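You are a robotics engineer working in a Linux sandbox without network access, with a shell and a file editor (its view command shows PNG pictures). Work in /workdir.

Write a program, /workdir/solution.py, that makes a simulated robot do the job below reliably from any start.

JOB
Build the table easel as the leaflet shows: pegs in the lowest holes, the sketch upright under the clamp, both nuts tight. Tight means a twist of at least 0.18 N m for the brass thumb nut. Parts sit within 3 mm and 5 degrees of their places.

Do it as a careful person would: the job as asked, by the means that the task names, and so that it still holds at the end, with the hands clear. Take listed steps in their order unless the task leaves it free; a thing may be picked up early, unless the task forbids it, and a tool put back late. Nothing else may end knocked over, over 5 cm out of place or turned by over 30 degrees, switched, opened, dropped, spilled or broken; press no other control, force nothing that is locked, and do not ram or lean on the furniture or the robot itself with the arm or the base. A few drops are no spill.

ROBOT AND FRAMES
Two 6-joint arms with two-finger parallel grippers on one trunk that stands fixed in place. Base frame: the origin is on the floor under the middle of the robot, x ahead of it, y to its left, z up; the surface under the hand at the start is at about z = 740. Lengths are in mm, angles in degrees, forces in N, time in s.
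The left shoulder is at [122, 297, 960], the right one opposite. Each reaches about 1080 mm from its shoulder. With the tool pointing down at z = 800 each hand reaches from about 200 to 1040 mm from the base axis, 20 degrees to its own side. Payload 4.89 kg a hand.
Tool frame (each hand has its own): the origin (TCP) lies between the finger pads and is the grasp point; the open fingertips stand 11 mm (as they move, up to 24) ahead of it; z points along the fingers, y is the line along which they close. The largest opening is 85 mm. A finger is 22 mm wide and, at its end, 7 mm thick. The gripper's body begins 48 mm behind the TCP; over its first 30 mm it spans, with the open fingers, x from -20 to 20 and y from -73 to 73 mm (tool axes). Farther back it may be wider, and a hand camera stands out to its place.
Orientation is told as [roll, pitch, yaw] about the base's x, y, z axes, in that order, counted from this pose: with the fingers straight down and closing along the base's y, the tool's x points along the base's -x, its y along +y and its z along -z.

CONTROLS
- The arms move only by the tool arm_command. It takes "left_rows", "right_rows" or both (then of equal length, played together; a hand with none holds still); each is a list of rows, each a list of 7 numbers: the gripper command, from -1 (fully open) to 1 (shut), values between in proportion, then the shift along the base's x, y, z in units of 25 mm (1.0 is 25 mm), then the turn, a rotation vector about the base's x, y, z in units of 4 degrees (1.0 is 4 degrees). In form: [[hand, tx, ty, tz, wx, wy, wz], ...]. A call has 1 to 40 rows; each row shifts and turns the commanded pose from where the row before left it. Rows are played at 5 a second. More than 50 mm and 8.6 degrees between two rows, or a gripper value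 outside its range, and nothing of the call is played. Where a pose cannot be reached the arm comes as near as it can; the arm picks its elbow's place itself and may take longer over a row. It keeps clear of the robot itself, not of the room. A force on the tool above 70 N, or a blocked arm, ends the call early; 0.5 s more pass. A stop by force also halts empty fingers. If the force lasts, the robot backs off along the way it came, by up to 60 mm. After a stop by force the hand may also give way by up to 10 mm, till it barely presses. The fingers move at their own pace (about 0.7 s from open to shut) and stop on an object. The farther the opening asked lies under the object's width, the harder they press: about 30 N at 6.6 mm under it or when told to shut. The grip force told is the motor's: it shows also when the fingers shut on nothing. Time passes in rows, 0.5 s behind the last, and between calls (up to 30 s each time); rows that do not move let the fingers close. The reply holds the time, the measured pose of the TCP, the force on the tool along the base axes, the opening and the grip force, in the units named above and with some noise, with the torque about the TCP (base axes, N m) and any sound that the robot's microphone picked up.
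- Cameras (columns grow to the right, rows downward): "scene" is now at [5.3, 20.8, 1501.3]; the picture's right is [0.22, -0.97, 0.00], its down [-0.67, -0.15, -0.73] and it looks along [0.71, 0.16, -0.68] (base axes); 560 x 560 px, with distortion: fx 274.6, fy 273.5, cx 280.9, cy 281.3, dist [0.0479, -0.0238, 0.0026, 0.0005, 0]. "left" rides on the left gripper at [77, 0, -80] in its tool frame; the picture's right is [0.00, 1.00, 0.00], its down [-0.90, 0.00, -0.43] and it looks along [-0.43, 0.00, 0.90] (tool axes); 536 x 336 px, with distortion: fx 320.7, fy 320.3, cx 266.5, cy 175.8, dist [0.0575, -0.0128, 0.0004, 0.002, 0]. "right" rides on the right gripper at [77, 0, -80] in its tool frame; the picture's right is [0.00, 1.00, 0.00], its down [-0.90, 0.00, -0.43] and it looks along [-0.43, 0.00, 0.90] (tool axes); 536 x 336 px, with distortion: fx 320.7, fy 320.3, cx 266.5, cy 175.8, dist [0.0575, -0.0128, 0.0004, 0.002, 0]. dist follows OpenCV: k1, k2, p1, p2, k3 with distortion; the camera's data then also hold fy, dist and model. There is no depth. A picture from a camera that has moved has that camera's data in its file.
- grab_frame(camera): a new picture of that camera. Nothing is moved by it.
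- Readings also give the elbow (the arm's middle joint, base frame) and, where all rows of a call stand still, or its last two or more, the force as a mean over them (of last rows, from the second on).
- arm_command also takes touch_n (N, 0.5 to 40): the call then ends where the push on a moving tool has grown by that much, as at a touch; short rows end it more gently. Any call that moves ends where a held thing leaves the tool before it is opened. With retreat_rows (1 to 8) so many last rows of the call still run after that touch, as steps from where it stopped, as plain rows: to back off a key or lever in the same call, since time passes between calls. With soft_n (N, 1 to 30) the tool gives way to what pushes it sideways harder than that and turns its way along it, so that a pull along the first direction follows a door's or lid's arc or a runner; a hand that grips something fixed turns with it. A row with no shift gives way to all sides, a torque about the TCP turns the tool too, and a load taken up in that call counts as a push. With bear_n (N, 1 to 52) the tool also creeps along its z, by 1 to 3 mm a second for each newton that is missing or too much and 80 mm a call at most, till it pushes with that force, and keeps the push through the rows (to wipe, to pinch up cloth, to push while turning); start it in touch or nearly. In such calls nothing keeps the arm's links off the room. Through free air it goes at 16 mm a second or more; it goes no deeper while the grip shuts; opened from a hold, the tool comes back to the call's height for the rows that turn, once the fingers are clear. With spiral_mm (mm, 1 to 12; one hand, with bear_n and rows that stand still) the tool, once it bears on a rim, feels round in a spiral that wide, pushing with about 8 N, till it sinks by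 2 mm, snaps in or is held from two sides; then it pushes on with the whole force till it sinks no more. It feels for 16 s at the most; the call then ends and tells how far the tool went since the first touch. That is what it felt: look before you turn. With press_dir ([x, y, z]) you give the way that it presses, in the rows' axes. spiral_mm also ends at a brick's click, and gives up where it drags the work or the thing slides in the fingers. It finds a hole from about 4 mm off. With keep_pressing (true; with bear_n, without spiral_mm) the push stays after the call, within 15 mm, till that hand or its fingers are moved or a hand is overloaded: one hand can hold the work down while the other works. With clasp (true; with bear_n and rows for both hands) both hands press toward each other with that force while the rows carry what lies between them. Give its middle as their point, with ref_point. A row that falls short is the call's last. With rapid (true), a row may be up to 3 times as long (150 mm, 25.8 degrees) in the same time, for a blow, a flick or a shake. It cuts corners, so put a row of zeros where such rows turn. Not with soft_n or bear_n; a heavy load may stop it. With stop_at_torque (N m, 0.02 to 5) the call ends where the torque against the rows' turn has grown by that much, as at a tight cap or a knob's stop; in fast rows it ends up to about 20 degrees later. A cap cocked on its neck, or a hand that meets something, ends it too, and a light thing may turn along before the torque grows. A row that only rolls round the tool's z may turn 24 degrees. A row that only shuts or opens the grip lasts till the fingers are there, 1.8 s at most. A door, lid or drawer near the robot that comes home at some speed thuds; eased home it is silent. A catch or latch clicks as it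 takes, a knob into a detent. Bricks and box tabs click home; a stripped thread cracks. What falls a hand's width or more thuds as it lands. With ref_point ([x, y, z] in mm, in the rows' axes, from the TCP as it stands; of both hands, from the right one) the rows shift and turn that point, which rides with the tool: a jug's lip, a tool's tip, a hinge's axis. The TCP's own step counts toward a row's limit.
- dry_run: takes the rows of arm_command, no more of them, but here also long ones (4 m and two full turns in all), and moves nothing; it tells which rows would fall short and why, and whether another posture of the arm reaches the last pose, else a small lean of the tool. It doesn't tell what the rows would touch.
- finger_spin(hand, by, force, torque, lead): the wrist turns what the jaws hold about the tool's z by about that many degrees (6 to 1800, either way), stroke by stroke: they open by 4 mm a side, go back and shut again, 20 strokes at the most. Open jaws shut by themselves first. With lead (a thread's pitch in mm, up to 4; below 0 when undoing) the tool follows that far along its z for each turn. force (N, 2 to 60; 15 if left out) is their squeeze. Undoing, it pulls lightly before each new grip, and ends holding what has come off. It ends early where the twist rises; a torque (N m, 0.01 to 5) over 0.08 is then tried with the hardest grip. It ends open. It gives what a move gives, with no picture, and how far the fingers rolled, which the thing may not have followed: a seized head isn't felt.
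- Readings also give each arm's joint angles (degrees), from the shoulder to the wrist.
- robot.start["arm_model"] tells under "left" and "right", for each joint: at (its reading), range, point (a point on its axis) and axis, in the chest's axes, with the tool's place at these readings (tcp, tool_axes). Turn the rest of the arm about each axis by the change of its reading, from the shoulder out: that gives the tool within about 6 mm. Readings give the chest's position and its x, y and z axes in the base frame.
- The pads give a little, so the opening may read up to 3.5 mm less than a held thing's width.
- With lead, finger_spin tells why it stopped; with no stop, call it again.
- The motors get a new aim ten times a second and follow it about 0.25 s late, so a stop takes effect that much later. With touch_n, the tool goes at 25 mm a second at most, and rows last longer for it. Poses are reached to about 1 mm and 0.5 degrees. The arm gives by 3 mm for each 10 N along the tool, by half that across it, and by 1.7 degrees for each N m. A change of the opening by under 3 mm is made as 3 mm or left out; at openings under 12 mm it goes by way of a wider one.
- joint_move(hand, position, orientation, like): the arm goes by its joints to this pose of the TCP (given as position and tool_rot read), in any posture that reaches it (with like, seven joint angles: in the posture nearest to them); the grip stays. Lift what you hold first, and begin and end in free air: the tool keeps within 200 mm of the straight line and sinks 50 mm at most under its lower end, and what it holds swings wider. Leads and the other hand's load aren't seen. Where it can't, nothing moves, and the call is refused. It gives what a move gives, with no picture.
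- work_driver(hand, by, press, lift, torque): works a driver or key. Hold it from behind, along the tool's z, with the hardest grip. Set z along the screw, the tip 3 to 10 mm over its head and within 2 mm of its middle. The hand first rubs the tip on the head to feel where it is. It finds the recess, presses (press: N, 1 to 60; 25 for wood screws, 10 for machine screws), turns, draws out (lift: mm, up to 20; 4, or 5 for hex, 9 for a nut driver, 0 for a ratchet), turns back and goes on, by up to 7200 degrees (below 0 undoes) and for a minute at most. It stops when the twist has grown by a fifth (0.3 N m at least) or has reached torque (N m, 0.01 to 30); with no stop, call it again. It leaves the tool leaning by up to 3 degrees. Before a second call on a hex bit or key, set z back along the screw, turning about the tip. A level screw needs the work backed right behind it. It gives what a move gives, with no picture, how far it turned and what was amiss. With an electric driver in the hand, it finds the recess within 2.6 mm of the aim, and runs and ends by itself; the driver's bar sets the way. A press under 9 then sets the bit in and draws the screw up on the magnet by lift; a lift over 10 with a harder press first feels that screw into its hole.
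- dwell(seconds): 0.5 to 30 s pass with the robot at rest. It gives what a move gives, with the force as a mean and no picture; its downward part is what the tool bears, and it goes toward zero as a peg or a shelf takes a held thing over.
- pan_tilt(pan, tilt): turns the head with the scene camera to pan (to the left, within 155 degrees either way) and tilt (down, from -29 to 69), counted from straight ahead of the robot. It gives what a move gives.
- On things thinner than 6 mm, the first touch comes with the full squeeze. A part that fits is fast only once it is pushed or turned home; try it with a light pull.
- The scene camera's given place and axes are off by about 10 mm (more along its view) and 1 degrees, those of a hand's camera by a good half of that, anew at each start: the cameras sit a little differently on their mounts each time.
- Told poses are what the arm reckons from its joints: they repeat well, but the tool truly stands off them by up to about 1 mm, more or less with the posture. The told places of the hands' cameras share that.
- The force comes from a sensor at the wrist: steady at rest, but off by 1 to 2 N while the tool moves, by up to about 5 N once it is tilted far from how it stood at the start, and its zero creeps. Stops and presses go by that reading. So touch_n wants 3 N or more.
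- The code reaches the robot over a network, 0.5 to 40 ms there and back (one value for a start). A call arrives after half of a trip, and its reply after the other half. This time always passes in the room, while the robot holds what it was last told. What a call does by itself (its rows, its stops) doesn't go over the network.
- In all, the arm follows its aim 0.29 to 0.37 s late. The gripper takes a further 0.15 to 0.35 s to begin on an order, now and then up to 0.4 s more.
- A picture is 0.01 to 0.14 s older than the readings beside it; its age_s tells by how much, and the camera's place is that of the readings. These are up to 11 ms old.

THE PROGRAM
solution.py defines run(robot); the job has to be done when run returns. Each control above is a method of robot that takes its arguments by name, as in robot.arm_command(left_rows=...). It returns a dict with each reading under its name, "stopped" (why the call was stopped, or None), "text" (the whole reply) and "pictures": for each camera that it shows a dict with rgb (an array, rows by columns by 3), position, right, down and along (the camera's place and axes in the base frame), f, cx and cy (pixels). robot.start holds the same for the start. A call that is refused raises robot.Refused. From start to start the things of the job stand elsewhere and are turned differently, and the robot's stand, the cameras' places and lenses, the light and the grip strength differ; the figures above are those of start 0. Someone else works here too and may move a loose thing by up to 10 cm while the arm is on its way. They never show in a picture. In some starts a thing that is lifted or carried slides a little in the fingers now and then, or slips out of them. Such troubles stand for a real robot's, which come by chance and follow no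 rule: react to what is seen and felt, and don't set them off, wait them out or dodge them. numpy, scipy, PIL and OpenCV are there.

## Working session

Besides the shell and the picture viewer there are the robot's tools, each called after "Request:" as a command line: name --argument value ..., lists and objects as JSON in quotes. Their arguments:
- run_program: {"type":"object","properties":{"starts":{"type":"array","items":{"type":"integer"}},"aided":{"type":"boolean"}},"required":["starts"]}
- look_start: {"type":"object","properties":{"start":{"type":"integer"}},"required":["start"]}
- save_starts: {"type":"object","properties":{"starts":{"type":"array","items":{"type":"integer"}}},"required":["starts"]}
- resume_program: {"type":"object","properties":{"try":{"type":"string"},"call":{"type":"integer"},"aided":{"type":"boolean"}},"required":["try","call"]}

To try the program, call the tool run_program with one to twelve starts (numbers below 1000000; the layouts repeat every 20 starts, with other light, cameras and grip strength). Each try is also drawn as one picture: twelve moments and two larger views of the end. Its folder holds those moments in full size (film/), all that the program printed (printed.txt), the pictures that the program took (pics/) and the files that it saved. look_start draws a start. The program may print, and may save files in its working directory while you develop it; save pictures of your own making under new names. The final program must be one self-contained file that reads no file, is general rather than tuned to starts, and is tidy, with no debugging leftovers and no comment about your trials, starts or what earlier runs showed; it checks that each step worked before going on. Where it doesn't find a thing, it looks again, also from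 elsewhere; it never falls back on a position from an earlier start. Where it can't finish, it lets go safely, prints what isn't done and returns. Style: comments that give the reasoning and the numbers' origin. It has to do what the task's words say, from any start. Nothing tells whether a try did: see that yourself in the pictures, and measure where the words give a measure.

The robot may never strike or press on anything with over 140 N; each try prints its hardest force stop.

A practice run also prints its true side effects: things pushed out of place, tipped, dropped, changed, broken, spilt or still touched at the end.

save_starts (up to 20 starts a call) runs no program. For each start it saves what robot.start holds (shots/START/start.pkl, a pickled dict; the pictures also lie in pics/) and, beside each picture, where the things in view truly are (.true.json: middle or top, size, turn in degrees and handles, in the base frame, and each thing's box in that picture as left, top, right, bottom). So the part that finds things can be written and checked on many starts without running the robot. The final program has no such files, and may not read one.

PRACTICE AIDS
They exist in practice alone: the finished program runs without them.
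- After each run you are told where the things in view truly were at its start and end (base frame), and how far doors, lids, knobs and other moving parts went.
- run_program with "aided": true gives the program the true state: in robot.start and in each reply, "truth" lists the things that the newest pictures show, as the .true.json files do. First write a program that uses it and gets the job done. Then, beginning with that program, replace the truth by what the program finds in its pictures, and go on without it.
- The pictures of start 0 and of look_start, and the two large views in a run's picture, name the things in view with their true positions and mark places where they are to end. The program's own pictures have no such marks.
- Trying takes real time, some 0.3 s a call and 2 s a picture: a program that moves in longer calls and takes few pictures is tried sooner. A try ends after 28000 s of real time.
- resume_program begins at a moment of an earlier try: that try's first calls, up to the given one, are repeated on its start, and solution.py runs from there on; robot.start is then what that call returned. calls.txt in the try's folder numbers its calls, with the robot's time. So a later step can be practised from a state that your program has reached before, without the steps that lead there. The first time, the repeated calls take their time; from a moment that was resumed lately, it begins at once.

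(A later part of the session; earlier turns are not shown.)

```bash
cd /workdir/dev && for s in 22 25 27 30; do grep -h "DROP\|LIES\|TROUBLE" /workdir/runs/030_start$s/log.txt | cut -c1-120; python3 t_hunt.py $s -v | grep "hunt\|close" | cut -c1-100; done
```

```text
  88.4 DROP nut row 3 from [ 678.57 -407.84  760.68] near [ 651.95 -238.87  940.69]
 100.6 DROP washer row 3 from [ 676.53 -278.09  768.53] near [ 636.15 -172.5   998.39]
 111.5 DROP peg row 0 from [ 684.99 -204.95  740.15] near [ 664.29 -179.87  906.09]
 123.3 DROP nut row 0 from [ 734.7  -405.18  760.67] near [ 713.84 -344.8   881.02]
 135.5 DROP washer row 3 from [ 678.98 -333.19  768.54] near [ 642.12 -197.24  979.15]
 147.0 DROP canvas row 1 from [ 897.86 -241.05  748.59] near [ 805.24 -181.97  966.38]
  hunt canvas 0.49 [ 955.14 -269.23  748.28] 0
  hunt canvas 0.22 [930.64 431.44 811.78] 0
  hunt canvas 0.21 [ 846.69 -180.35  811.78] 0
  hunt nut 0.80 [ 565.1  -337.92  747.78] 0
  hunt nut 0.62 [790.05   3.2  767.78] 0
  hunt washer 0.81 [ 660.05 -229.33  741.28] 0
  hunt washer 0.78 [ 586.74 -153.29  741.28] 0
  hunt peg 0.86 [ 662.78 -165.84  746.83] 0
  79.6 DROP nut row 3 from [ 549.47 -177.04  759.76] near [599.85 -84.24 997.24]
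  92.1 DROP washer row 5 from [587.32 -52.74 767.84] near [ 620.    -54.12 1060.  ]
 104.8 DROP peg row 2 from [ 559.72 -305.35  739.21] near [ 585.68 -193.34  939.77]
 113.0 TROUBLE the fingers met something on the way down to the nut
 126.2 DROP washer row 0 from [ 573.07 -106.01  767.81] near [588.71 -75.42 915.77]
 142.3 DROP rail row 3 from [857.34 476.81 740.15] near [772.58 319.35 905.95]
 188.5 LIES nut [ 660. -149.  747.] yaw 85.00 tilt 0 [740.0, 755.0] views 35 39
 202.2 LIES washer [647. -16. 741.] yaw -25.00 tilt 0 [740.0, 742.0] views 40 44
 215.8 LIES washer [583. -86. 761.] yaw -110.00 tilt 0 [760.0, 762.0] views 45 49
 229.5 LIES peg [ 573. -197.  767.] yaw -2.00 tilt 90 [759.0, 775.0] views 50 54
 245.5 LIES rail [726. 380. 746.] yaw -88.00 tilt 0 [740.0, 752.0] views 55 59
 263.8 TROUBLE the fingers did not close on the washer
 277.6 TROUBLE the fingers did not close on the washer
  hunt rail 0.77 [725.59 380.69 745.6 ] 5
    close 0.91 [726.03 380.63 745.86] tilt 0.00
  hunt nut 0.72 [ 659.08 -149.32  747.1 ] 5
    close 0.82 [ 659.33 -149.42  746.89] tilt 0.00
  hunt nut 0.60 [ 603.59 -191.68  767.1 ] 0
  hunt washer 0.76 [646.44 -16.09 740.6 ] 5
    close 0.90 [646.62 -16.56 740.4 ] tilt 0.00
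  hunt washer 0.55 [627.7  268.57 740.6 ] 0
  hunt washer 0.51 [579.18 324.64 740.6 ] 0
  hunt washer 0.35 [810.79 108.33 768.6 ] 0
  hunt peg 0.67 [1017.26  132.01  746.15] 0
  hunt peg 0.68 [975.27 127.58 746.15] 0
  98.2 DROP nut row 4 from [ 542.63 -346.79  760.24] near [ 594.21 -181.64  986.94]
 109.4 DROP washer row 0 from [ 552.67 -217.34  768.18] near [ 569.5  -173.78  898.02]
 120.6 DROP peg row 0 from [832.38 -70.9  739.72] near [777.04 -79.04 898.07]
 132.8 DROP nut row 1 from [ 598.7  -349.22  760.22] near [ 606.69 -264.6   923.  ]
 145.6 DROP washer row 5 from [ 550.1  -271.94  768.14] near [ 604.47  -90.82 1012.  ]
 158.2 DROP cup row 5 from [ 469.85 -336.06  740.56] near [ 574.96 -149.19  991.87]
 208.3 LIES nut [ 622. -237.  767.] yaw -131.00 tilt 180 [760.0, 775.0] views 41 45
 222.2 LIES nut [ 583. -346.  774.] yaw -83.00 tilt 90 [756.0, 791.0] views 46 50
 236.0 LIES washer [ 599. -166.  741.] yaw -27.00 tilt 0 [740.0, 742.0] views 51 55
 249.9 LIES washer [ 592. -103.  741.] yaw -98.00 tilt 0 [740.0, 742.0] views 56 60
 268.1 LIES peg [872.  59. 747.] yaw 62.00 tilt 90 [739.0, 755.0] views 61 65
 286.1 LIES cup [582. -69. 762.] yaw 43.00 tilt 87 [728.0, 797.0] views 66 70
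 300.0 TROUBLE the fingers did not close on the washer
 306.7 TROUBLE the fingers met something on the way down to the washer
  hunt cup 0.71 [582.3  -69.54 761.56] 5
    close 0.75 [582.06 -69.05 762.67] tilt 87.27
  hunt nut 0.68 [ 621.28 -237.2   767.47] 5
    close 0.88 [ 621.38 -237.15  767.36] tilt 180.00
  hunt nut 0.59 [572.72 210.27 747.47] 0
  hunt washer 0.79 [ 598.81 -166.5   740.97] 5
    close 0.94 [ 599.03 -166.29  740.83] tilt 0.00
  hunt washer 0.56 [574.74 265.12 740.97] 0
  hunt peg 0.78 [872.03  60.18 746.52] 5
    close 0.84 [871.75  60.65 747.03] tilt 90.00
  hunt peg 0.75 [ 866.   -225.77  763.82] 0
  79.0 DROP nut row 0 from [ 636.85 -268.3   759.21] near [ 632.04 -222.28  902.7 ]
  91.2 DROP washer row 3 from [ 663.22 -141.45  767.13] near [ 627.2   -87.66 1023.83]
 107.1 DROP peg row 2 from [598.06  98.75 738.77] near [611.69  67.23 987.71]
 122.2 DROP nut row 0 from [ 691.99 -278.17  759.25] near [ 671.42 -233.88  902.73]
 128.3 TROUBLE the fingers met something on the way down to the washer
 140.8 DROP cup row 0 from [662.74 -22.24 739.13] near [650.53 -40.24 896.77]
 188.8 LIES nut [ 631. -233.  767.] yaw -100.00 tilt 0 [760.0, 775.0] views 35 39
 202.4 LIES nut [ 691. -243.  774.] yaw -36.00 tilt 90 [756.0, 791.0] views 40 44
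 216.0 LIES washer [ 634. -100.  741.] yaw -51.00 tilt 0 [740.0, 742.0] views 45 49
 233.0 LIES peg [608.  83. 764.] yaw 19.00 tilt 0 [740.0, 788.0] views 50 54
 246.6 LIES cup [795. 156. 763.] yaw -84.00 tilt 87 [730.0, 795.0] views 55 59
 267.4 TROUBLE the fingers did not close on the washer
  hunt cup 0.71 [793.21 155.23 760.56] 5
    close 0.79 [793.85 156.09 762.98] tilt 86.27
  hunt nut 0.67 [ 630.14 -233.85  766.47] 5
    close 0.86 [ 630.48 -233.46  766.77] tilt 0.00
  hunt nut 0.56 [625.52 282.94 746.47] 0
  hunt washer 0.72 [ 632.5  -100.54  739.97] 5
    close 0.90 [633.46 -99.8  739.97] tilt 0.00
  hunt washer 0.68 [ 653.67 -196.26  767.97] 0
  hunt peg 0.78 [607.09  82.92 762.82] 5
    close 0.89 [606.79  83.66 762.86] tilt 0.00
  hunt peg 0.70 [ 556.93 -216.55  762.82] 0
```

```bash
cd /workdir/dev && cat > t_lab.py <<'E'
from vw import *
import sys
from mont import mont
g['log']=lambda *a:None; DEV['shots']=False
ims=[]; PAL=np.array([(110,110,0),(200,200,200),(120,180,230),(30,40,90),(0,230,255),(0,0,0)],np.uint8)
for spec in sys.argv[1:]:
    s,kind,z=spec.split(':'); d=f'/workdir/runs/030_start{s}/'; D=pickle.load(open(d+'lies.pkl','rb'))
    vs=[load(None,d+f'v{i:03d}.pkl') for i in range(D['tour'],D['tour']+D['n'])]; W=vs[-1][0]; W.tour=lambda n:[v[2] for v in vs]
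    W.doubted={k for k,_,_,_ in D['lies']}; P=[]; W.hunt=lambda plan,k:P.append(plan); W.survey(0); plan=P[0]
    t=[t for k,t,_,_ in D['lies'] if k==kind and t['centre'][2]==int(z)][0]; c=np.array(t['centre'])
    print(spec,[(round(m,2),int(np.linalg.norm(Thing(kind,p).middle()-c))) for m,_,p in plan.find(kind,W.solids(),True)])
    print('   raw',sorted([(round(float(sc),2),int(np.hypot(*(pl[:2,3]-c[:2])))) for sc,pl,u in plan.candidates(kind,True)],reverse=True)[:14])
    row=[]
    for v,l in zip(plan.views,plan.labels):
        uv=v.project(c)
        if v.shows(uv,22)[0] and len(row)<5:
            x,y=uv[0].round().astype(int); row.append(cv2.resize(np.vstack([v.rgb[y-22:y+22,x-22:x+22,::-1],PAL[l[y-22:y+22,x-22:x+22]]]),(176,352),interpolation=cv2.INTER_NEAREST))
    ims+=row+[np.zeros((352,176,3),np.uint8)]*(5-len(row))
mont(ims,'/workdir/m0.png',10,1,flip=False)
E
python3 t_lab.py 27:nut:774 30:nut:774 25:washer:761 25:peg:767
```

```text
27:nut:774 [(np.float64(0.68), 115), (np.float64(0.59), 556), (np.float64(0.58), 450), (np.float64(0.42), 179), (np.float64(0.41), 8), (np.float64(0.41), 551), (np.float64(0.4), 694), (np.float64(0.0), 378)]
   raw [(0.59, 114), (0.53, 382), (0.52, 114), (0.52, 112), (0.46, 109), (0.45, 125), (0.45, 124), (0.43, 180), (0.41, 568), (0.41, 184), (0.41, 3), (0.4, 554), (0.4, 554), (0.4, 449)]
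30:nut:774 [(np.float64(0.67), 62), (np.float64(0.56), 530), (np.float64(0.52), 539), (np.float64(0.48), 64), (np.float64(0.45), 412), (np.float64(0.4), 158), (np.float64(0.4), 682), (np.float64(0.34), 234), (np.float64(0.31), 563)]
   raw [(0.64, 61), (0.59, 59), (0.53, 62), (0.51, 61), (0.47, 68), (0.47, 59), (0.44, 678), (0.44, 71), (0.41, 412), (0.41, 61), (0.4, 538), (0.4, 527), (0.39, 529), (0.39, 154)]
25:washer:761 [(np.float64(0.76), 96), (np.float64(0.56), 94), (np.float64(0.44), 107)]
   raw [(0.76, 98), (0.66, 97), (0.6, 94), (0.51, 94), (0.42, 108)]
25:peg:767 [(np.float64(0.67), 553), (np.float64(0.67), 125), (np.float64(0.63), 315), (np.float64(0.59), 401), (np.float64(0.39), 530), (np.float64(0.37), 163), (np.float64(0.37), 694), (np.float64(0.37), 285), (np.float64(0.36), 733)]
   raw [(0.7, 125), (0.7, 125), (0.59, 561), (0.59, 561), (0.57, 127), (0.57, 127), (0.57, 123), (0.56, 398), (0.56, 398), (0.54, 301), (0.54, 301), (0.48, 694), (0.48, 547), (0.46, 523)]
```

View /workdir/m0.png

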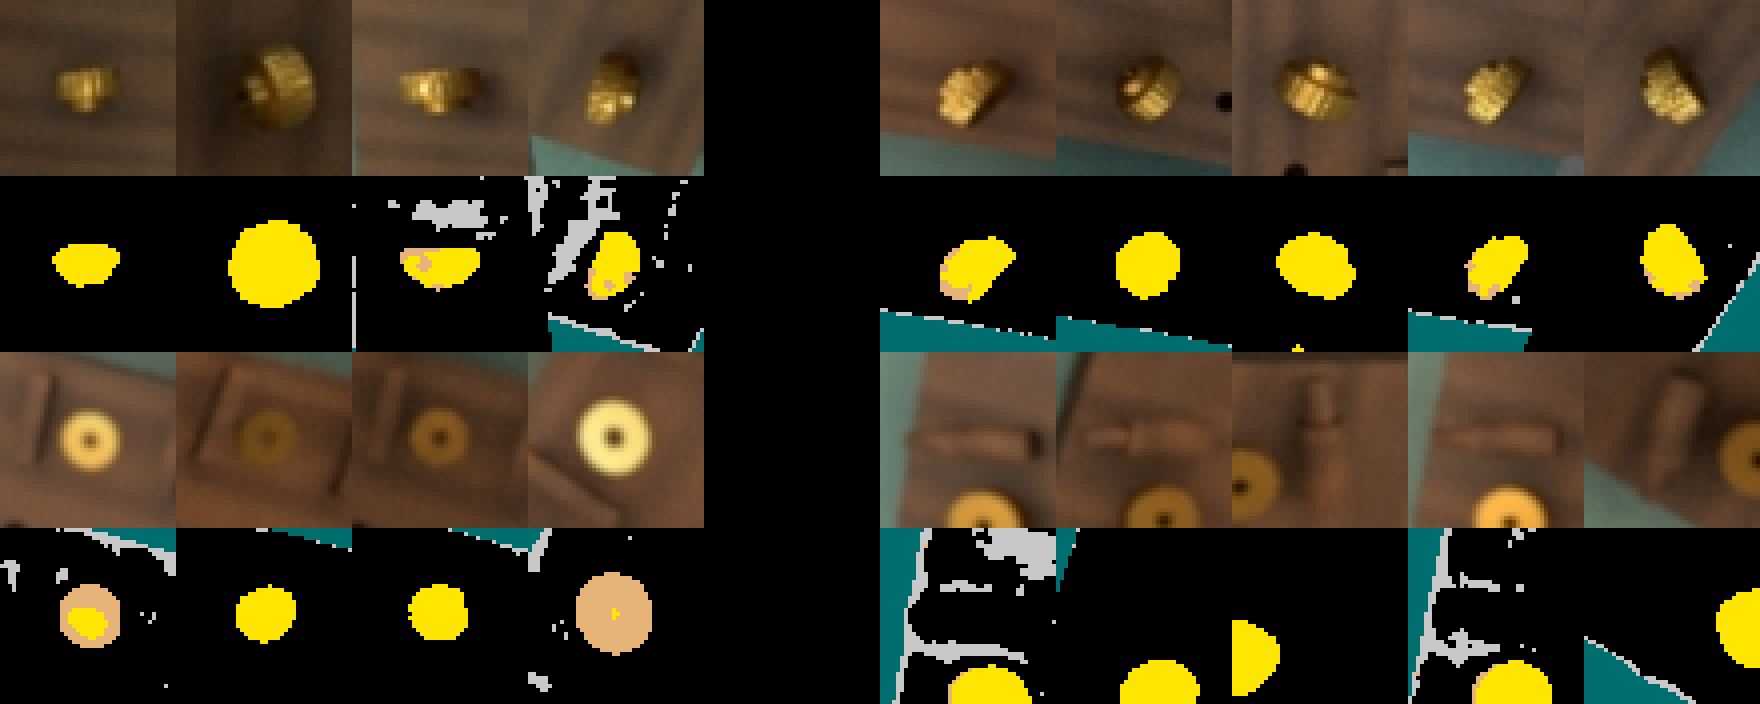

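```bash
cd /workdir/dev && python3 - <<'E'
from ed import *
f='p7_sight.py'
sub(f,'TEAL, GREY, WOOD, DARK, BRASS, UNKNOWN = range(6)','TEAL, GREY, WOOD, DARK, BRASS, FOUND, UNKNOWN = range(7)')
sub(f,'''        layer = self.layer({TEAL: -0.5, DARK: -0.5 * (colour == BRASS), colour: 0.5}, height)
''','''        # What is found already may hide a big thing, but is rather the ground under a small
        # one. Where brass mirrors the lamp, it is as pale as beech.
        worth = {TEAL: -0.5, FOUND: -0.5, DARK: -0.5, WOOD: 0.25 * (colour == BRASS)} if length < 40 else {TEAL: -0.5, FOUND: None}
        layer = self.layer({**worth, colour: 0.5}, height)
''')
sub(f,'''        """For each cell at that height, the mean worth of the colours that the views show."""
        worth = np.array([worth.get(colour, 0) for colour in range(UNKNOWN + 1)], np.float32)
''','''        """For each cell at that height, the mean worth of the colours that the views show;
        those worth None are left out."""
        worth = np.array([worth.get(colour, 0) for colour in range(UNKNOWN)] + [None], np.float32)
''')
sub(f,'votes, seen = votes + worth[cells], seen + (cells != UNKNOWN)','votes, seen = votes + np.nan_to_num(worth)[cells], seen + np.isfinite(worth)[cells]')
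sub(f,'''            label[view.covered(thing.solids(), 3) & own] = UNKNOWN
''','''            if thing.kind == "block":       # a peg that lies on it shows by its shading alone
                shaded = ndimage.gaussian_gradient_magnitude(view.tints()[..., 2], 1.0) > 0.025
                shaded &= view.covered([(thing.pose @ shift(0, 0, 20), np.array([95.0, 45.0, 0.1]))], 0)
                own &= ~(ndimage.binary_closing(shaded, iterations=2) & ~view.covered(thing.solids()[1:], 3))
            label[view.covered(thing.solids(), 3) & own] = FOUND
''')
sub(f,'self.layer({BRASS: 1}, pose[2, 3] + 6 - self.table)','self.layer({BRASS: 1, FOUND: None}, pose[2, 3] + 6 - self.table)')
sub('t_lab.py','(0,230,255),(0,0,0)','(0,230,255),(80,80,80),(0,0,0)')
sub('t_lab.py','(round(m,2),','(round(float(m),2),')
E
python3 t_lab.py 27:nut:774 30:nut:774 25:washer:761 25:peg:767 27:washer:741 29:washer:761
```

```text
27:nut:774 [(0.82, 115), (0.73, 5), (0.45, 179)]
   raw [(0.86, 114), (0.81, 1), (0.75, 116), (0.72, 2), (0.68, 112), (0.65, 115), (0.63, 3), (0.57, 109), (0.51, 180)]
30:nut:774 [(0.79, 62), (0.61, 2), (0.57, 59), (0.43, 154)]
   raw [(0.9, 61), (0.83, 61), (0.83, 59), (0.79, 1), (0.78, 1), (0.75, 1), (0.73, 59), (0.69, 59), (0.64, 57), (0.64, 3), (0.63, 62), (0.6, 61), (0.58, 58), (0.57, 64)]
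25:washer:761 [(0.89, 1), (0.77, 96), (0.61, 107), (0.59, 94)]
   raw [(0.84, 108), (0.83, 1), (0.8, 98), (0.78, 108), (0.73, 97), (0.7, 1), (0.62, 94)]
25:peg:767 [(0.67, 125), (0.56, 739), (0.48, 366), (0.39, 494), (0.39, 688), (0.0, 313)]
   raw [(0.7, 125), (0.7, 125), (0.62, 317), (0.62, 317), (0.59, 374), (0.58, 309), (0.58, 309), (0.57, 127), (0.57, 127), (0.57, 123), (0.56, 365), (0.55, 499), (0.55, 499), (0.54, 739)]
27:washer:741 [(0.83, 0), (0.74, 82), (0.54, 187)]
   raw [(0.85, 75), (0.81, 75), (0.73, 182), (0.71, 1)]
29:washer:761 [(0.91, 106), (0.6, 23), (0.0, 71)]
   raw [(0.89, 106), (0.89, 73), (0.84, 106), (0.81, 70), (0.78, 25), (0.73, 22), (0.64, 12), (0.53, 101), (0.53, 67)]
```

```bash
cd /workdir/dev && cat > t_lab2.py <<'E'
from vw import *
import sys
from mont import mont
g['log']=lambda *a:None; DEV['shots']=False
PAL=np.array([(110,110,0),(200,200,200),(120,180,230),(30,40,200),(0,230,255),(80,80,80),(0,0,0)],np.uint8); ims=[]
for s in sys.argv[1:]:
    d=f'/workdir/runs/030_start{s}/'; D=pickle.load(open(d+'lies.pkl','rb'))
    vs=[load(None,d+f'v{i:03d}.pkl') for i in range(D['tour'],D['tour']+D['n'])]; W=vs[-1][0]; W.tour=lambda n:[v[2] for v in vs]
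    W.doubted={'peg'}; P=[]; W.hunt=lambda plan,k:P.append(plan); W.survey(0); plan=P[0]
    L=plan.layer({TEAL:-.5,FOUND:-.5,DARK:.5},30); ims.append(cv2.cvtColor(((L[:400,100:700]+.5)*255).clip(0,255).astype(np.uint8),cv2.COLOR_GRAY2BGR))
    c=W.loose('block')[0].middle(); v,l=min(zip(plan.views,plan.labels),key=lambda p:np.linalg.norm(p[0].project(c)[0]-p[0].c))
    ims.append(cv2.resize(PAL[l],(600,400),interpolation=cv2.INTER_NEAREST)); ims.append(cv2.resize(v.rgb[:,:,::-1],(600,400)))
mont(ims,'/workdir/m0.png',3,1,flip=False)
E
python3 t_lab2.py 25 23
```

```text
(no output)
```

View /workdir/m0.png

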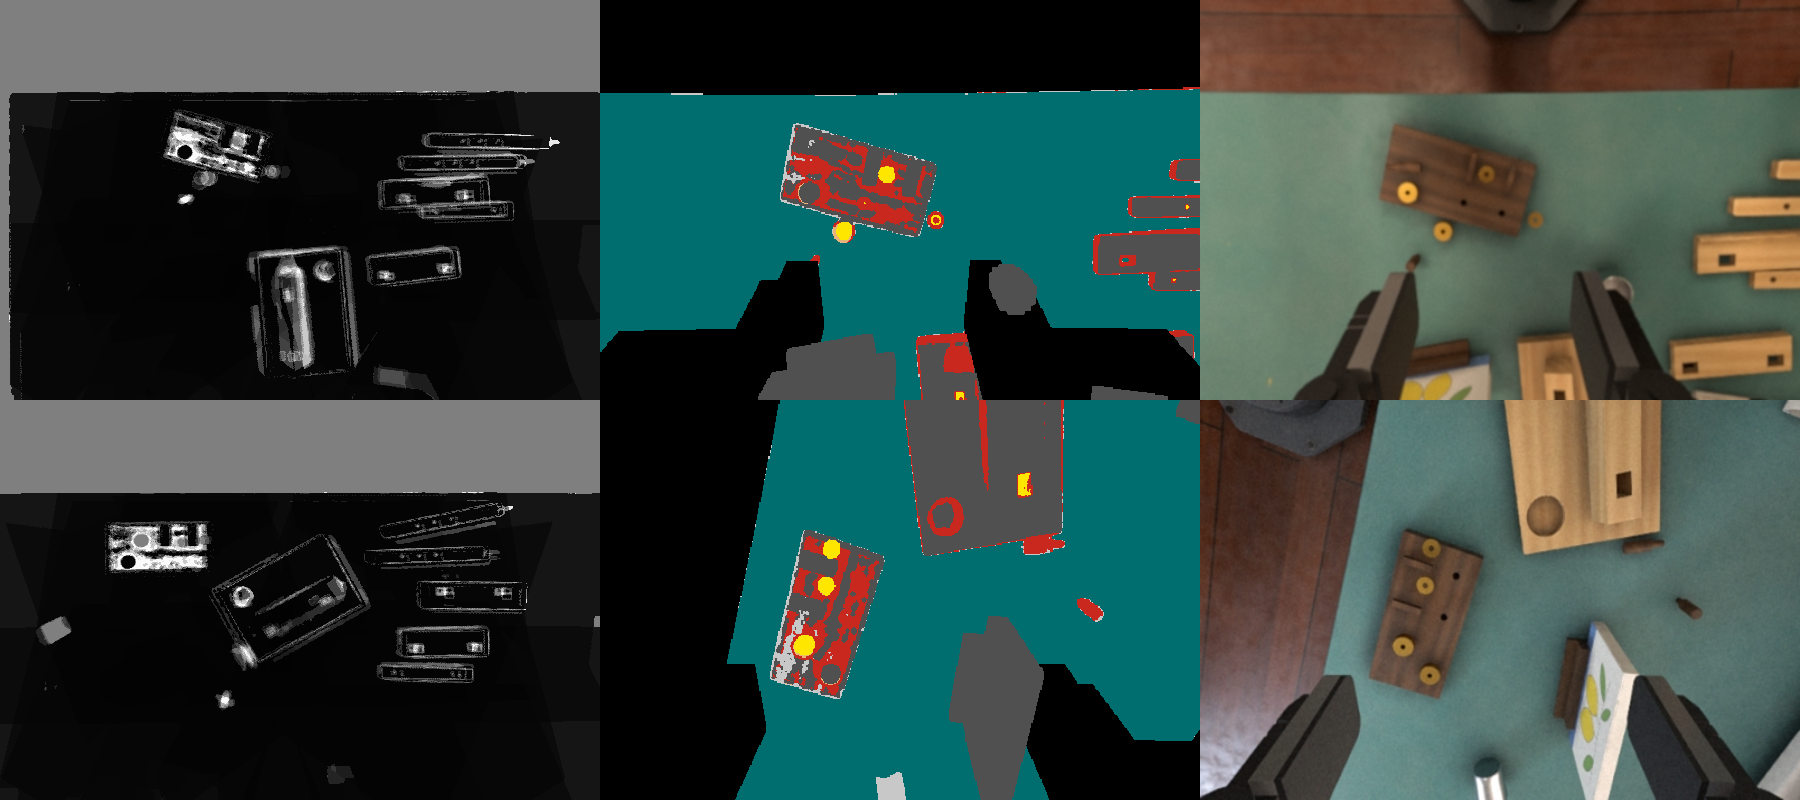

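```bash
cd /workdir/dev && python3 - <<'E'
from ed import *
f='p7_sight.py'
between(f,'            if thing.kind == "block":       # a peg','            label[view.covered(thing.solids(), 3) & own] = FOUND','')
sub(f,'''def locate(views, kind, place, screens):
    """How a fallen thing lies at a place on the table: the share''','''def locate(views, kind, places, screens):
    """How a fallen thing lies over one of the places on the table: the share''')
sub(f,'''its edges met, and its
    pose. It may''','''its edges met,
    and its pose. It may''')
sub(f,'''False) for lift in {0, 20, *heights} for rest in rests
''','''False)
             for place, lift, rest in itertools.product(places, {0, 20, *heights}, rests)
''')
f='p9_job.py'
between(f,'        for merit, place, pose in plan.find(kind, self.solids(), anywhere=True)[:3]:','            log("  hunt"','''        leads = [(merit, Thing(kind, pose), [moved(place, (0, 0, self.table - place[2, 3]))])
                 for merit, place, pose in plan.find(kind, self.solids(), anywhere=True)[:4] if merit > 0.3]
        # A peg that lies on the block is as dark as it, and only its edges can show it.
        leads += [(0, Thing("block", t.pose), [t.pose @ shift(x, y) for x in range(-90, 91, 12) for y in range(-42, 43, 12)])
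                  for t in self.loose("block") if kind == "peg"]
        for merit, suspect, places in leads:
            pose, views = suspect.pose, []
            with self.minding([suspect]):
                for arm in sorted(self.arms, key=lambda a: -a.sign * pose[1, 3]):
                    if len(views) < 3:
                        views += self.close_ups(arm, suspect.middle(), 0.6 if suspect.kind in ROUND else 0.9)
''')
sub(f,'locate(views, kind, moved(place, (0, 0, self.table - place[2, 3])), self.solids())','locate(views, kind, places, self.solids())')
sub(f,'if merit > 0.55:\n                self.add(plan, kind, pose)\n                return True','if merit > (0.62 if len(views) > 1 else 0.5):\n                self.add(plan, kind, pose)\n                return True')
sub('t_loc.py',"k,shift(*(t['centre'][:2]+off),W.table)@rz(yaw+y),","k,[shift(*(t['centre'][:2]+off),W.table)@rz(yaw+y)],")
sub('t_hunt.py',"        miss.append(c.round()); return []","        miss.append(c.round())\n        if W.things[-1].kind=='block': return [load(None,d+f'v{i:03d}.pkl')[2] for k,t,a,b in D['lies'] if k=='peg' and t['centre'][2]==767 for i in range(a,b+1)]\n        return []")
E
(python3 t_hunt.py 20 22 23 25 26 > /tmp/a.txt 2>&1 & python3 t_hunt.py 27 28 29 30 31 > /tmp/b.txt 2>&1; wait); cat /tmp/a.txt /tmp/b.txt
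python3 - <<'E'
import sys; sys.path.insert(0,'/workdir/dev')
from vw import *
import time
d='/workdir/runs/030_start25/'; L=[load(None,d+f'v{i:03d}.pkl') for i in range(50,55)]; W=L[0][0]; b=W.loose('block')[0]; t0=time.time()
e,P=locate([l[2] for l in L],'peg',[b.pose @ shift(x, y) for x in range(-90, 91, 12) for y in range(-42, 43, 12)],W.solids()); print(e,Thing('peg',P).middle(),time.time()-t0)
E
```

```text
20 ca0.68 >0.86 nu0.77 >0.87 nu0.76 >0.90 wa0.87 wa0.33 pe0.72 >0.91 pe0.68 >0.90  BAD washer z741 tilt0 (118,0) missing ['washer'] elsewhere 2 38s
22 ca0.49 nu0.82 nu0.71 wa0.84 wa0.83 pe0.86  missing ['canvas'] elsewhere 6 19s
23 cu0.74 >0.75 nu0.88 nu0.85 >0.90 wa0.94 >0.99 wa0.92 >0.97 pe0.79 pe0.55  BAD peg z747 tilt90 (78,0) missing [] elsewhere 3 21s
25 ra0.77 >0.91 nu0.80 nu0.77 >0.82 wa0.89 >0.98 wa0.77 >0.90 pe0.67 pe0.56  BAD peg z767 tilt90 (125,0) missing [] elsewhere 3 20s
26 up0.83 up0.82 >0.81 nu0.85 >0.84 nu0.82 >0.86 wa0.90 >0.98 wa0.90 >0.97 pe0.76 >0.80 pe0.74 >0.86  missing [] elsewhere 1 29s
27 cu0.71 >0.75 nu0.82 >0.88 nu0.73 >0.83 wa0.83 >0.94 wa0.52 >0.90 pe0.80 >0.84 pe0.75  missing [] elsewhere 1 34s
28 cu0.84 >0.82 nu0.81 >0.89 nu0.70 >0.83 wa0.82 wa0.81 >0.82 pe0.86 >0.85 pe0.78  missing [] elsewhere 2 32s
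29 nu0.85 >0.90 nu0.83 >0.83 wa0.91 wa0.78 >0.99 pe0.80 pe0.73 >0.90  missing [] elsewhere 2 22s
30 cu0.71 >0.79 nu0.79 >0.86 nu0.61 >0.77 wa0.93 wa0.76 >0.90 pe0.78 >0.89 pe0.70  missing [] elsewhere 2 25s
31 ra0.85 >0.96 nu0.77 >0.86 nu0.68 >0.28 nu0.42 >0.23 wa0.87 >0.99 wa0.80 >0.93 pe0.83 >0.88 pe0.68  BAD nut z7 tilt180 (740,0) missing ['nut'] elsewhere 1 24s
0.6834170854271356 [ 572.44 -197.9   766.71] 175.97297048568726
```

```bash
cd /workdir/dev && python3 t_lab.py 23:peg:747; sed -i 's/W.tour=lambda n:views/W.tour=lambda n:views; W.close_ups=lambda *a:[]; DEV["shots"]=False/; s/for l in LOG if l\[0\]==.  found.)/for l in LOG if l[0]=="  found"),[(l[1],round(float(l[2]),2)) for l in LOG if l[0]=="  hunt"]/' t_survey.py; (python3 t_survey.py '028_*' > /tmp/a.txt 2>&1 & python3 t_survey.py '01[45]_start4' '01[45]_start15' '02[5-7]_*' > /tmp/b.txt 2>&1; wait); cat /tmp/a.txt /tmp/b.txt
```

```text
23:peg:747 [(0.79, 91), (0.54, 207), (0.49, 418), (0.48, 14), (0.47, 597), (0.43, 115), (0.4, 97)]
   raw [(0.68, 89), (0.6, 199), (0.6, 89), (0.6, 89), (0.58, 111), (0.58, 111), (0.56, 198), (0.52, 99), (0.52, 99), (0.52, 13), (0.52, 13), (0.51, 115), (0.51, 115), (0.49, 422)]
49 12 z-0.5 fs 0.94 le.50 ca.75 bl.68 le.82 cl.90 up.84 up.81 ra.89 cu.72 pe.72 pe.63 []  15s
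50 12 z-0.6 fs 0.98 le.53 ca.87 bl.89 le.87 cl.89 up.85 up.81 ra.85 cu.84 pe.74 pe.70 []  22s
51 12 z-0.4 fs 0.94 le.54 ca.75 bl.69 le.89 cl.90 up.85 up.82 ra.87 cu.85 pe.80 pe.48 [('peg', 0.51)]  !peg:101/0 16s
52 12 z-0.5 fs 0.92 le.42 ca.83 bl.84 le.81 cl.77 up.73 up.69 ra.77 cu.70 pe.62 pe.58 [('peg', 0.58)]  17s
53 12 z0.8 fs 0.94 le.55 ca.85 bl.87 le.88 cl.87 up.81 up.82 ra.83 cu.77 pe.75 pe.64 []  12s
55 12 z-0.4 fs 0.90 le.50 ca.86 bl.87 le.87 cl.89 up.83 up.82 ra.86 cu.83 pe.77 pe.70 []  12s
56 12 z0.2 fs 0.97 le.53 ca.85 bl.82 le.89 cl.88 up.84 up.83 ra.82 cu.82 pe.76 pe.72 []  12s
57 12 z-1.2 fs 0.95 le.51 ca.85 bl.88 le.90 cl.86 up.84 up.82 ra.88 cu.87 pe.77 pe.76 []  12s
58 12 z0.7 fs 0.88 le.54 ca.82 bl.91 le.89 cl.89 up.85 up.84 ra.87 cu.85 pe.78 pe.74 []  13s
60 12 z-1.6 fs 0.90 le.50 ca.80 bl.87 le.89 cl.88 up.86 up.81 ra.87 cu.87 pe.79 pe.71 []  13s
61 12 z0.9 fs 0.86 le.51 ca.84 bl.87 le.78 cl.75 up.73 up.70 ra.65 cu.88 pe.78 pe.78 []  12s
64 12 z-0.6 fs 0.94 le.53 ca.82 bl.84 le.87 cl.89 up.82 up.78 ra.81 cu.85 pe.70 pe.67 []  13s
4 12 z-1.0 fs 0.91 le.54 ca.79 bl.84 le.89 cl.88 up.81 up.82 ra.80 cu.84 pe.72 pe.68 []  13s
15 12 z-0.0 fs 0.90 le.50 ca.86 bl.91 le.90 cl.91 up.85 up.83 ra.89 cu.85 pe.78 pe.72 []  17s
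Traceback (most recent call last):
  File "/workdir/dev/t_survey.py", line 38, in <module>
    try: W.survey(0); line=check(s,W)
         ~~~~~~~~^^^
  File "/tmp/all_9691.py", line 1529, in survey
    self.first_sight(views)
    ~~~~~~~~~~~~~~~~^^^^^^^
  File "/tmp/all_9691.py", line 1495, in first_sight
    tints = np.vstack([v.tints()[~v.blind & (v.rgb[..., 0] < 250)] for v in views if v.arm is arm])
ValueError: need at least one array to concatenate
```

```bash
cd /workdir/dev && python3 - <<'E'
from ed import *
f='p7_sight.py'
between(f,'        # What is found already may hide','        space = min(','''        # What is found already may hide a thing, but for brass it is rather the ground under
        # it. Where brass mirrors the lamp, it is as pale as beech.
        others = {FOUND: -0.5, DARK: -0.5, WOOD: 0.25} if colour == BRASS else {FOUND: None}
        layer = self.layer({**others, TEAL: -0.5, colour: 0.5}, height)
''')

f='p9_job.py'
between(f,'    def seat(self, arm, place):','    def screw(','''    def approach(self, arm, place):
        """Bring the load before its place, and return the pose that it is to end in."""
        thing, fitting = arm.load, FITTINGS[arm.load.kind]
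        goal, views = self.base.pose @ place, []

        def station(*look):
            return self.station(goal, inv(thing.held), fitting, *look)

        self.travel(arm, station(fitting.looks[0]))
        if thing.kind == "peg":
            home = goal @ inv(thing.held)
            self.brace(self.other(arm), [station(), goal @ shift(0, 0, -15) @ inv(thing.held), home @ shift(0, 0, -fitting.retreat)])
        goal = self.line_up(arm, place, views)
        arm.way_out = station()
        for look in fitting.looks[1:]:
            poses = between(arm.aim, station(look), 12)
            if self.room_along(arm, poses, self.obstacles(arm), close=True) > ENOUGH and not arm.play(poses + poses[-1:]):
                goal = self.line_up(arm, place, views)
        if any(fitting.looks[-1][:2]):
            arm.line(station((0, 0, 10)), 12)
        return goal

    def inspect(self, arm, thing, goal):
        """How far a part that was let go stands out of its place, by a new picture; if
        that does not show it, by pictures from other sides too."""
        thing.pose, views = goal, [arm.look()]
        for look_again in (False, True):
            if look_again:
                self.other(arm).back_out()
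                views += self.close_ups(arm, thing.middle())
            pivot = goal @ shift(0, 0, thing.hull()[:, 2].mean())
            trials = [(height, *fit(views, [Thing(thing.kind, goal @ shift(0, 0, height))], pivot, (2, 2, 3, 1, 1, 1), self.solids([thing])))
                      for height in (0, 5, 10)]
            height, move, edges = max(trials, key=lambda trial: trial[2] - 0.02 * trial[0])
            found = move @ goal @ shift(0, 0, height)
            log("  result", untwist(inv(goal) @ found), edges, [round(t[2], 2) for t in trials])  #DEV
            shot("done_" + thing.kind, views[0], [t for t in self.built() if t is not thing] + [Thing(thing.kind, found)])  #DEV
            if edges > 0.45:
                return (inv(goal) @ found)[2, 3]
        raise Trouble("the %s is not seen in its place" % thing.kind)

    def seat(self, arm, place):
        """Build the load in and let go. One that then shows short of its place is taken
        again where it is and pressed on. Pictures tell that to 2.5 mm."""
        thing, fitting, helper = arm.load, FITTINGS[arm.load.kind], self.other(arm)
        goal = self.approach(arm, place)
        if thing.kind == "peg":
            goal = self.drive(arm, goal, fitting, place)
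        else:
            self.insert(arm, goal, fitting)
        for last in (False, False, True):
            held, tight = thing.held, thing.kind != "nut" or self.screw(arm, goal)
            if thing.kind != "nut":
                arm.line(moved(arm.pose, goal[:3, 2] * 0.5))
            self.let_go(arm, arm.pose @ shift(0, 0, -fitting.retreat))
            proud = self.inspect(arm, thing, goal)
            # A washer that hangs on its stud's thread is run down by the nut.
            home = tight and (proud < 2.5 or thing.kind == "washer")
            again = goal @ shift(0, 0, max(proud, 0)) @ inv(held)
            if home or last or gap(arm.aim, again)[0] > fitting.retreat + 15:
                break
            log("  AGAIN", proud, tight)  #DEV
            arm.way_out = arm.aim
            if arm.line(again, 5, touch_n=6):
                break
            arm.jaws(0)
            arm.load, thing.held = thing, held
            if thing.kind != "nut":
                self.press(arm, goal, fitting._replace(push=fitting.push + 4), (arm.force, arm.torque))
        if not home:
            self.flaws.append("a %s is %s" % (thing.kind, "%.0f mm short of its place" % proud if tight else "not tight"))
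        thing.place = EASEL @ inv(FEET) @ place if thing.kind == "upright" else place
        for part in self.built():
            part.pose = self.base.pose @ part.place
        arm.back_out()
        helper.back_out()
        self.park(helper)

''')
sub(f,'''            raise Trouble("the peg does not find its hole")
''','''            raise Trouble("the peg does not find its hole")
        return goal
''')
between(f,'def run(robot):',None,'''def run(robot):
    job = Job(robot)
    tasks = [("setting the base", job.place_base), ("measuring", job.measure), ("making room", job.prepare)]
    tasks += [("fitting the " + kind, functools.partial(job.build, kind, place)) for kind, place in STEPS]
    troubles, unsure = [], True
    DEV["W"], total = job, len(tasks)  #DEV
    if RESUME: del tasks[:restore(job, pickle.loads(base64.b64decode(RESUME)))]; unsure = False  #DEV
    while tasks and troubles.count(tasks[0]) < 6:
        try:
            if unsure:
                job.clear_hands()
                job.survey(len(troubles))
                unsure = False
                checkpoint(job, total - len(tasks))  #DEV
            tasks[0][1]()
            del tasks[0]
            checkpoint(job, total - len(tasks))  #DEV
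            if total - len(tasks) >= STOP: return  #DEV
        except Exception as trouble:    # whatever it is, the remedy is to free the hands and look anew
            print("While %s: %s." % (tasks[0][0], trouble))
            log("TROUBLE", trouble, "" if isinstance(trouble, Trouble) else __import__("traceback").format_exc()); [shot("trouble", a.look(), [t for t in job.things if t.kind in SHAPES]) for a in job.arms if gap(a.pose, a.rest)[0] > 30]  #DEV
            if STRICT: return  #DEV
            troubles, unsure = troubles + tasks[:1], True
            job.doubted.add(job.latest)
    for last_step in [job.clear_hands] + [functools.partial(job.park, arm) for arm in job.arms]:
        try:
            last_step()
        except (Trouble, robot.Refused) as trouble:
            print("While clearing the hands: %s." % trouble)
    undone = job.flaws + [name for name, _ in tasks]
    print("Not done: %s." % "; ".join(undone) if undone else "The easel is built.")
''')
E
cat t_plan.py | head -40
```

```text
# kinematic rehearsal of the whole job on the surveyed layouts
from offline import *
import time,traceback
g=load('x_dev.py'); globals().update(g); DEV['shots']=False; g['extra']=lambda a:''
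def play(self,poses,**o):
    if poses: self.aim=self.pose=poses[-1]
    self.width=self.hold.grip.width if self.load else self.opening
    self.robot.rows+=len(poses)
Arm.play=play; Arm.look=lambda s:None
def jaws(self,o):
    self.opening=o; self.width=o or self.robot.w
Arm.jaws=jaws
class Sim(Job):
    def sight(s,arm,thing): pass
    def guard_allows(s,*a): return True
    def in_hand(s,arm,v): return 1
    def take(s,thing,hold):
        hold.arm.robot.w=hold.grip.width; s.note+=' %s:%s%.0f'%(thing.kind[:3],hold.arm.side[0].upper(),hold.merit); Job.take(s,thing,hold)
    def set_down(s,arm,spot):
        t=arm.load; s.note+='>(%d,%d)'%tuple(spot[:2,3]); return Job.set_down(s,arm,spot)
    def seat(s,arm,turned):
        t=arm.load; f=FITTINGS[t.kind]; goal=s.base.pose@turned
        s.travel(arm,s.station(goal,inv(t.held),f,f.looks[0]))
        if t.kind=='peg': h=s.other(arm); s.brace(h,[goal@shift(0,0,d)@inv(t.held) for d in (46,0)]); h.line(h.way_out)
        arm.line(goal@shift(0,0,f.stop)@inv(t.held)); s.let_go(arm,arm.aim@shift(0,0,-50)); t.place=EASEL@inv(FEET)@turned if t.kind=='upright' else turned; t.pose=s.base.pose@t.place; s.park(s.other(arm))
V='-v' in sys.argv
g['log']=print if V else lambda *a:setattr(W,'note',W.note+' [%d|%d,%d,%d]'%a[1:5]) if a[0]=='  brace' else None
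for s in [int(a) for a in sys.argv[1:] if a!='-v']:
    t0=time.time(); r=FakeRobot(s); r.rows=0; W=Sim(r); W.note=''; lay=pickle.load(open(f'lay{s}.pkl','rb')); W.top=lay['top']
    W.things=[Thing(k,T) for k,T in lay['things'] if k not in('nut','washer')]; W.base=W.things[0]; W.base.place=shift(); W.base.pose=moved(W.base.pose,(0,0,740-W.base.pose[2,3])); W.table=740.
    B=[t for t in W.things if t.kind=='block'][0]
    if B.pose[1,0]>0: B.pose=B.pose@rz(180)
    B.pose=moved(B.pose,(0,0,W.table-B.pose[2,3]))
    W.things+=[Thing(k,B.pose@T) for k in('nut','washer') for T in SEATS[k]]
    for t in W.things:
        low=t.outline()[:,2].min()-W.table
        if abs(low)<5.5: t.pose=moved(t.pose,(0,0,-low))
    try:
        W.place_base(); W.note+=' base(%d,%d,%d)'%(*W.base.pose[:2,3],heading(W.base.pose[:3,0])+90)
        W.prepare(); W.note+=' |'
```

```bash
cd /workdir/dev && cat > z_force.py <<'E'
# practice only: let chosen parts fall out of the fingers once, to exercise the recovery
FORCE={'todo':None,'rows':None}
_take,_play,_run=Hands.take,Arm.play,run
def take(self,thing,hold):
    FORCE['rows']=None; _take(self,thing,hold)
    if thing.kind in FORCE['todo']: FORCE['todo'].remove(thing.kind); FORCE['rows']=int(FORCE['rng'].integers(0,7))
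def play(self,poses,**o):
    k=FORCE['rows']
    if k is None or not self.load: return _play(self,poses,**o)
    FORCE['rows']=None; k=min(k,len(poses)-1); p=poses[:k+3]; rows=self.rows(p+p[-1:]*2)
    for r in rows[k:]: r[0]=1-min(self.hold.grip.width+20,85)/42.5
    self.read(self.robot.arm_command(**{self.side+'_rows':rows})); self.aim=self.pose; self.lost=True; self.opening=min(self.hold.grip.width+20,85)
    log('FORCED',self.load.kind,k,self.pose[:3,3]); raise Trouble('forced drop of the '+self.load.kind)
Hands.take,Arm.play=take,play
def run(robot):
    rng=FORCE['rng']=np.random.default_rng(int(np.asarray(robot.start['pictures']['scene']['rgb'],int).sum())%100000)
    FORCE['todo']=[str(k) for group in GROUPS for k in rng.choice(group,1)]; print('forcing',FORCE['todo'])
    _run(robot)
GROUPS=[['upright','ledge','clamp','rail'],['peg'],['washer'],['nut'],['cup']]
E
sed -i 's/def set_down(s,arm,spot):/def set_down(s,arm,spot,doubt=False):/' t_plan.py; (python3 t_plan.py 0 3 > /tmp/a.txt 2>&1 & python3 t_plan.py 7 12 > /tmp/b.txt 2>&1; wait); cat /tmp/a.txt /tmp/b.txt | cut -c1-330; python3 build.py z_force.py
```

```text
0  bas:L0  !!!! the fingers did not close on the base rows 39 4s
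3  bas:L0  !!!! the fingers did not close on the base rows 36 5s
7  bas:R0  !!!! the fingers did not close on the base rows 30 11s
12  cup:L0  !!!! the fingers did not close on the cup rows 31 11s
2104 lines
```

```bash
cd /workdir/dev && sed -i 's/    self.opening=o; self.width=o or self.robot.w/    self.opening=o; self.width=max(o,self.robot.w); self.squeeze=30/' t_plan.py; (python3 t_plan.py 0 3 > /tmp/a.txt 2>&1 & python3 t_plan.py 7 12 > /tmp/b.txt 2>&1; wait); cat /tmp/a.txt /tmp/b.txt | cut -c1-330; cat lg.sh
```

```text
0  bas:L0>(655,110) base(655,110,-10) | upr:L-0 upr:L-3 peg:L-8 [-61|-15,-55,42] peg:R-1 [60|-45,-55,15] led:L0 can:R-4 cla:L0 rai:L0 was:L-5 was:R-6 nut:L-2 nut:L-4 cup:L-5 rows 1129 22s
3  bas:L0>(595,0) base(595,0,0) | upr:L-1 upr:L0 peg:L-3 [-60|15,-55,30] peg:R-2 [60|-45,-55,15] led:L-4 can:R0 cla:L0 rai:L0 was:L-5 was:R-3 nut:R-3 nut:R0 cup:R-5 rows 1131 27s
7  bas:R0>(605,-50) base(605,-50,0) | upr:L-2 upr:L-2 peg:L-3 [-60|15,-55,30] peg:R-3 [60|-45,-55,15] led:L0 can:R0 cla:L-0 rai:L-1 was:R-4 was:R-3 nut:R-1 nut:R0 cup:R-5 rows 1125 31s
12  cup:L0>(600,480) bas:L0>(605,0) base(605,0,0) | upr:L-1 upr:L-3 peg:L-3 [-60|15,-55,30] peg:R-3 [60|-45,-55,15] led:L-12 can:R0 cla:L0 rai:L0 was:L-6 was:R-3 nut:R-4 nut:R0 cup:L-6 rows 1160 30s
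#!/bin/bash
# lg.sh DIR [before] [after]: log lines round each trouble
grep -v "  spot\|  found\|  seat \|  arrived" /workdir/runs/$1/log.txt | sed -e 's/; the commanded pose[^"]*"*//; s/the force on the tool changed by as much as was asked/TOUCH/g; s/  */ /g' | grep -B${2:-12} -A${3:-1} "TROUBLE" | cut -c1-170
```

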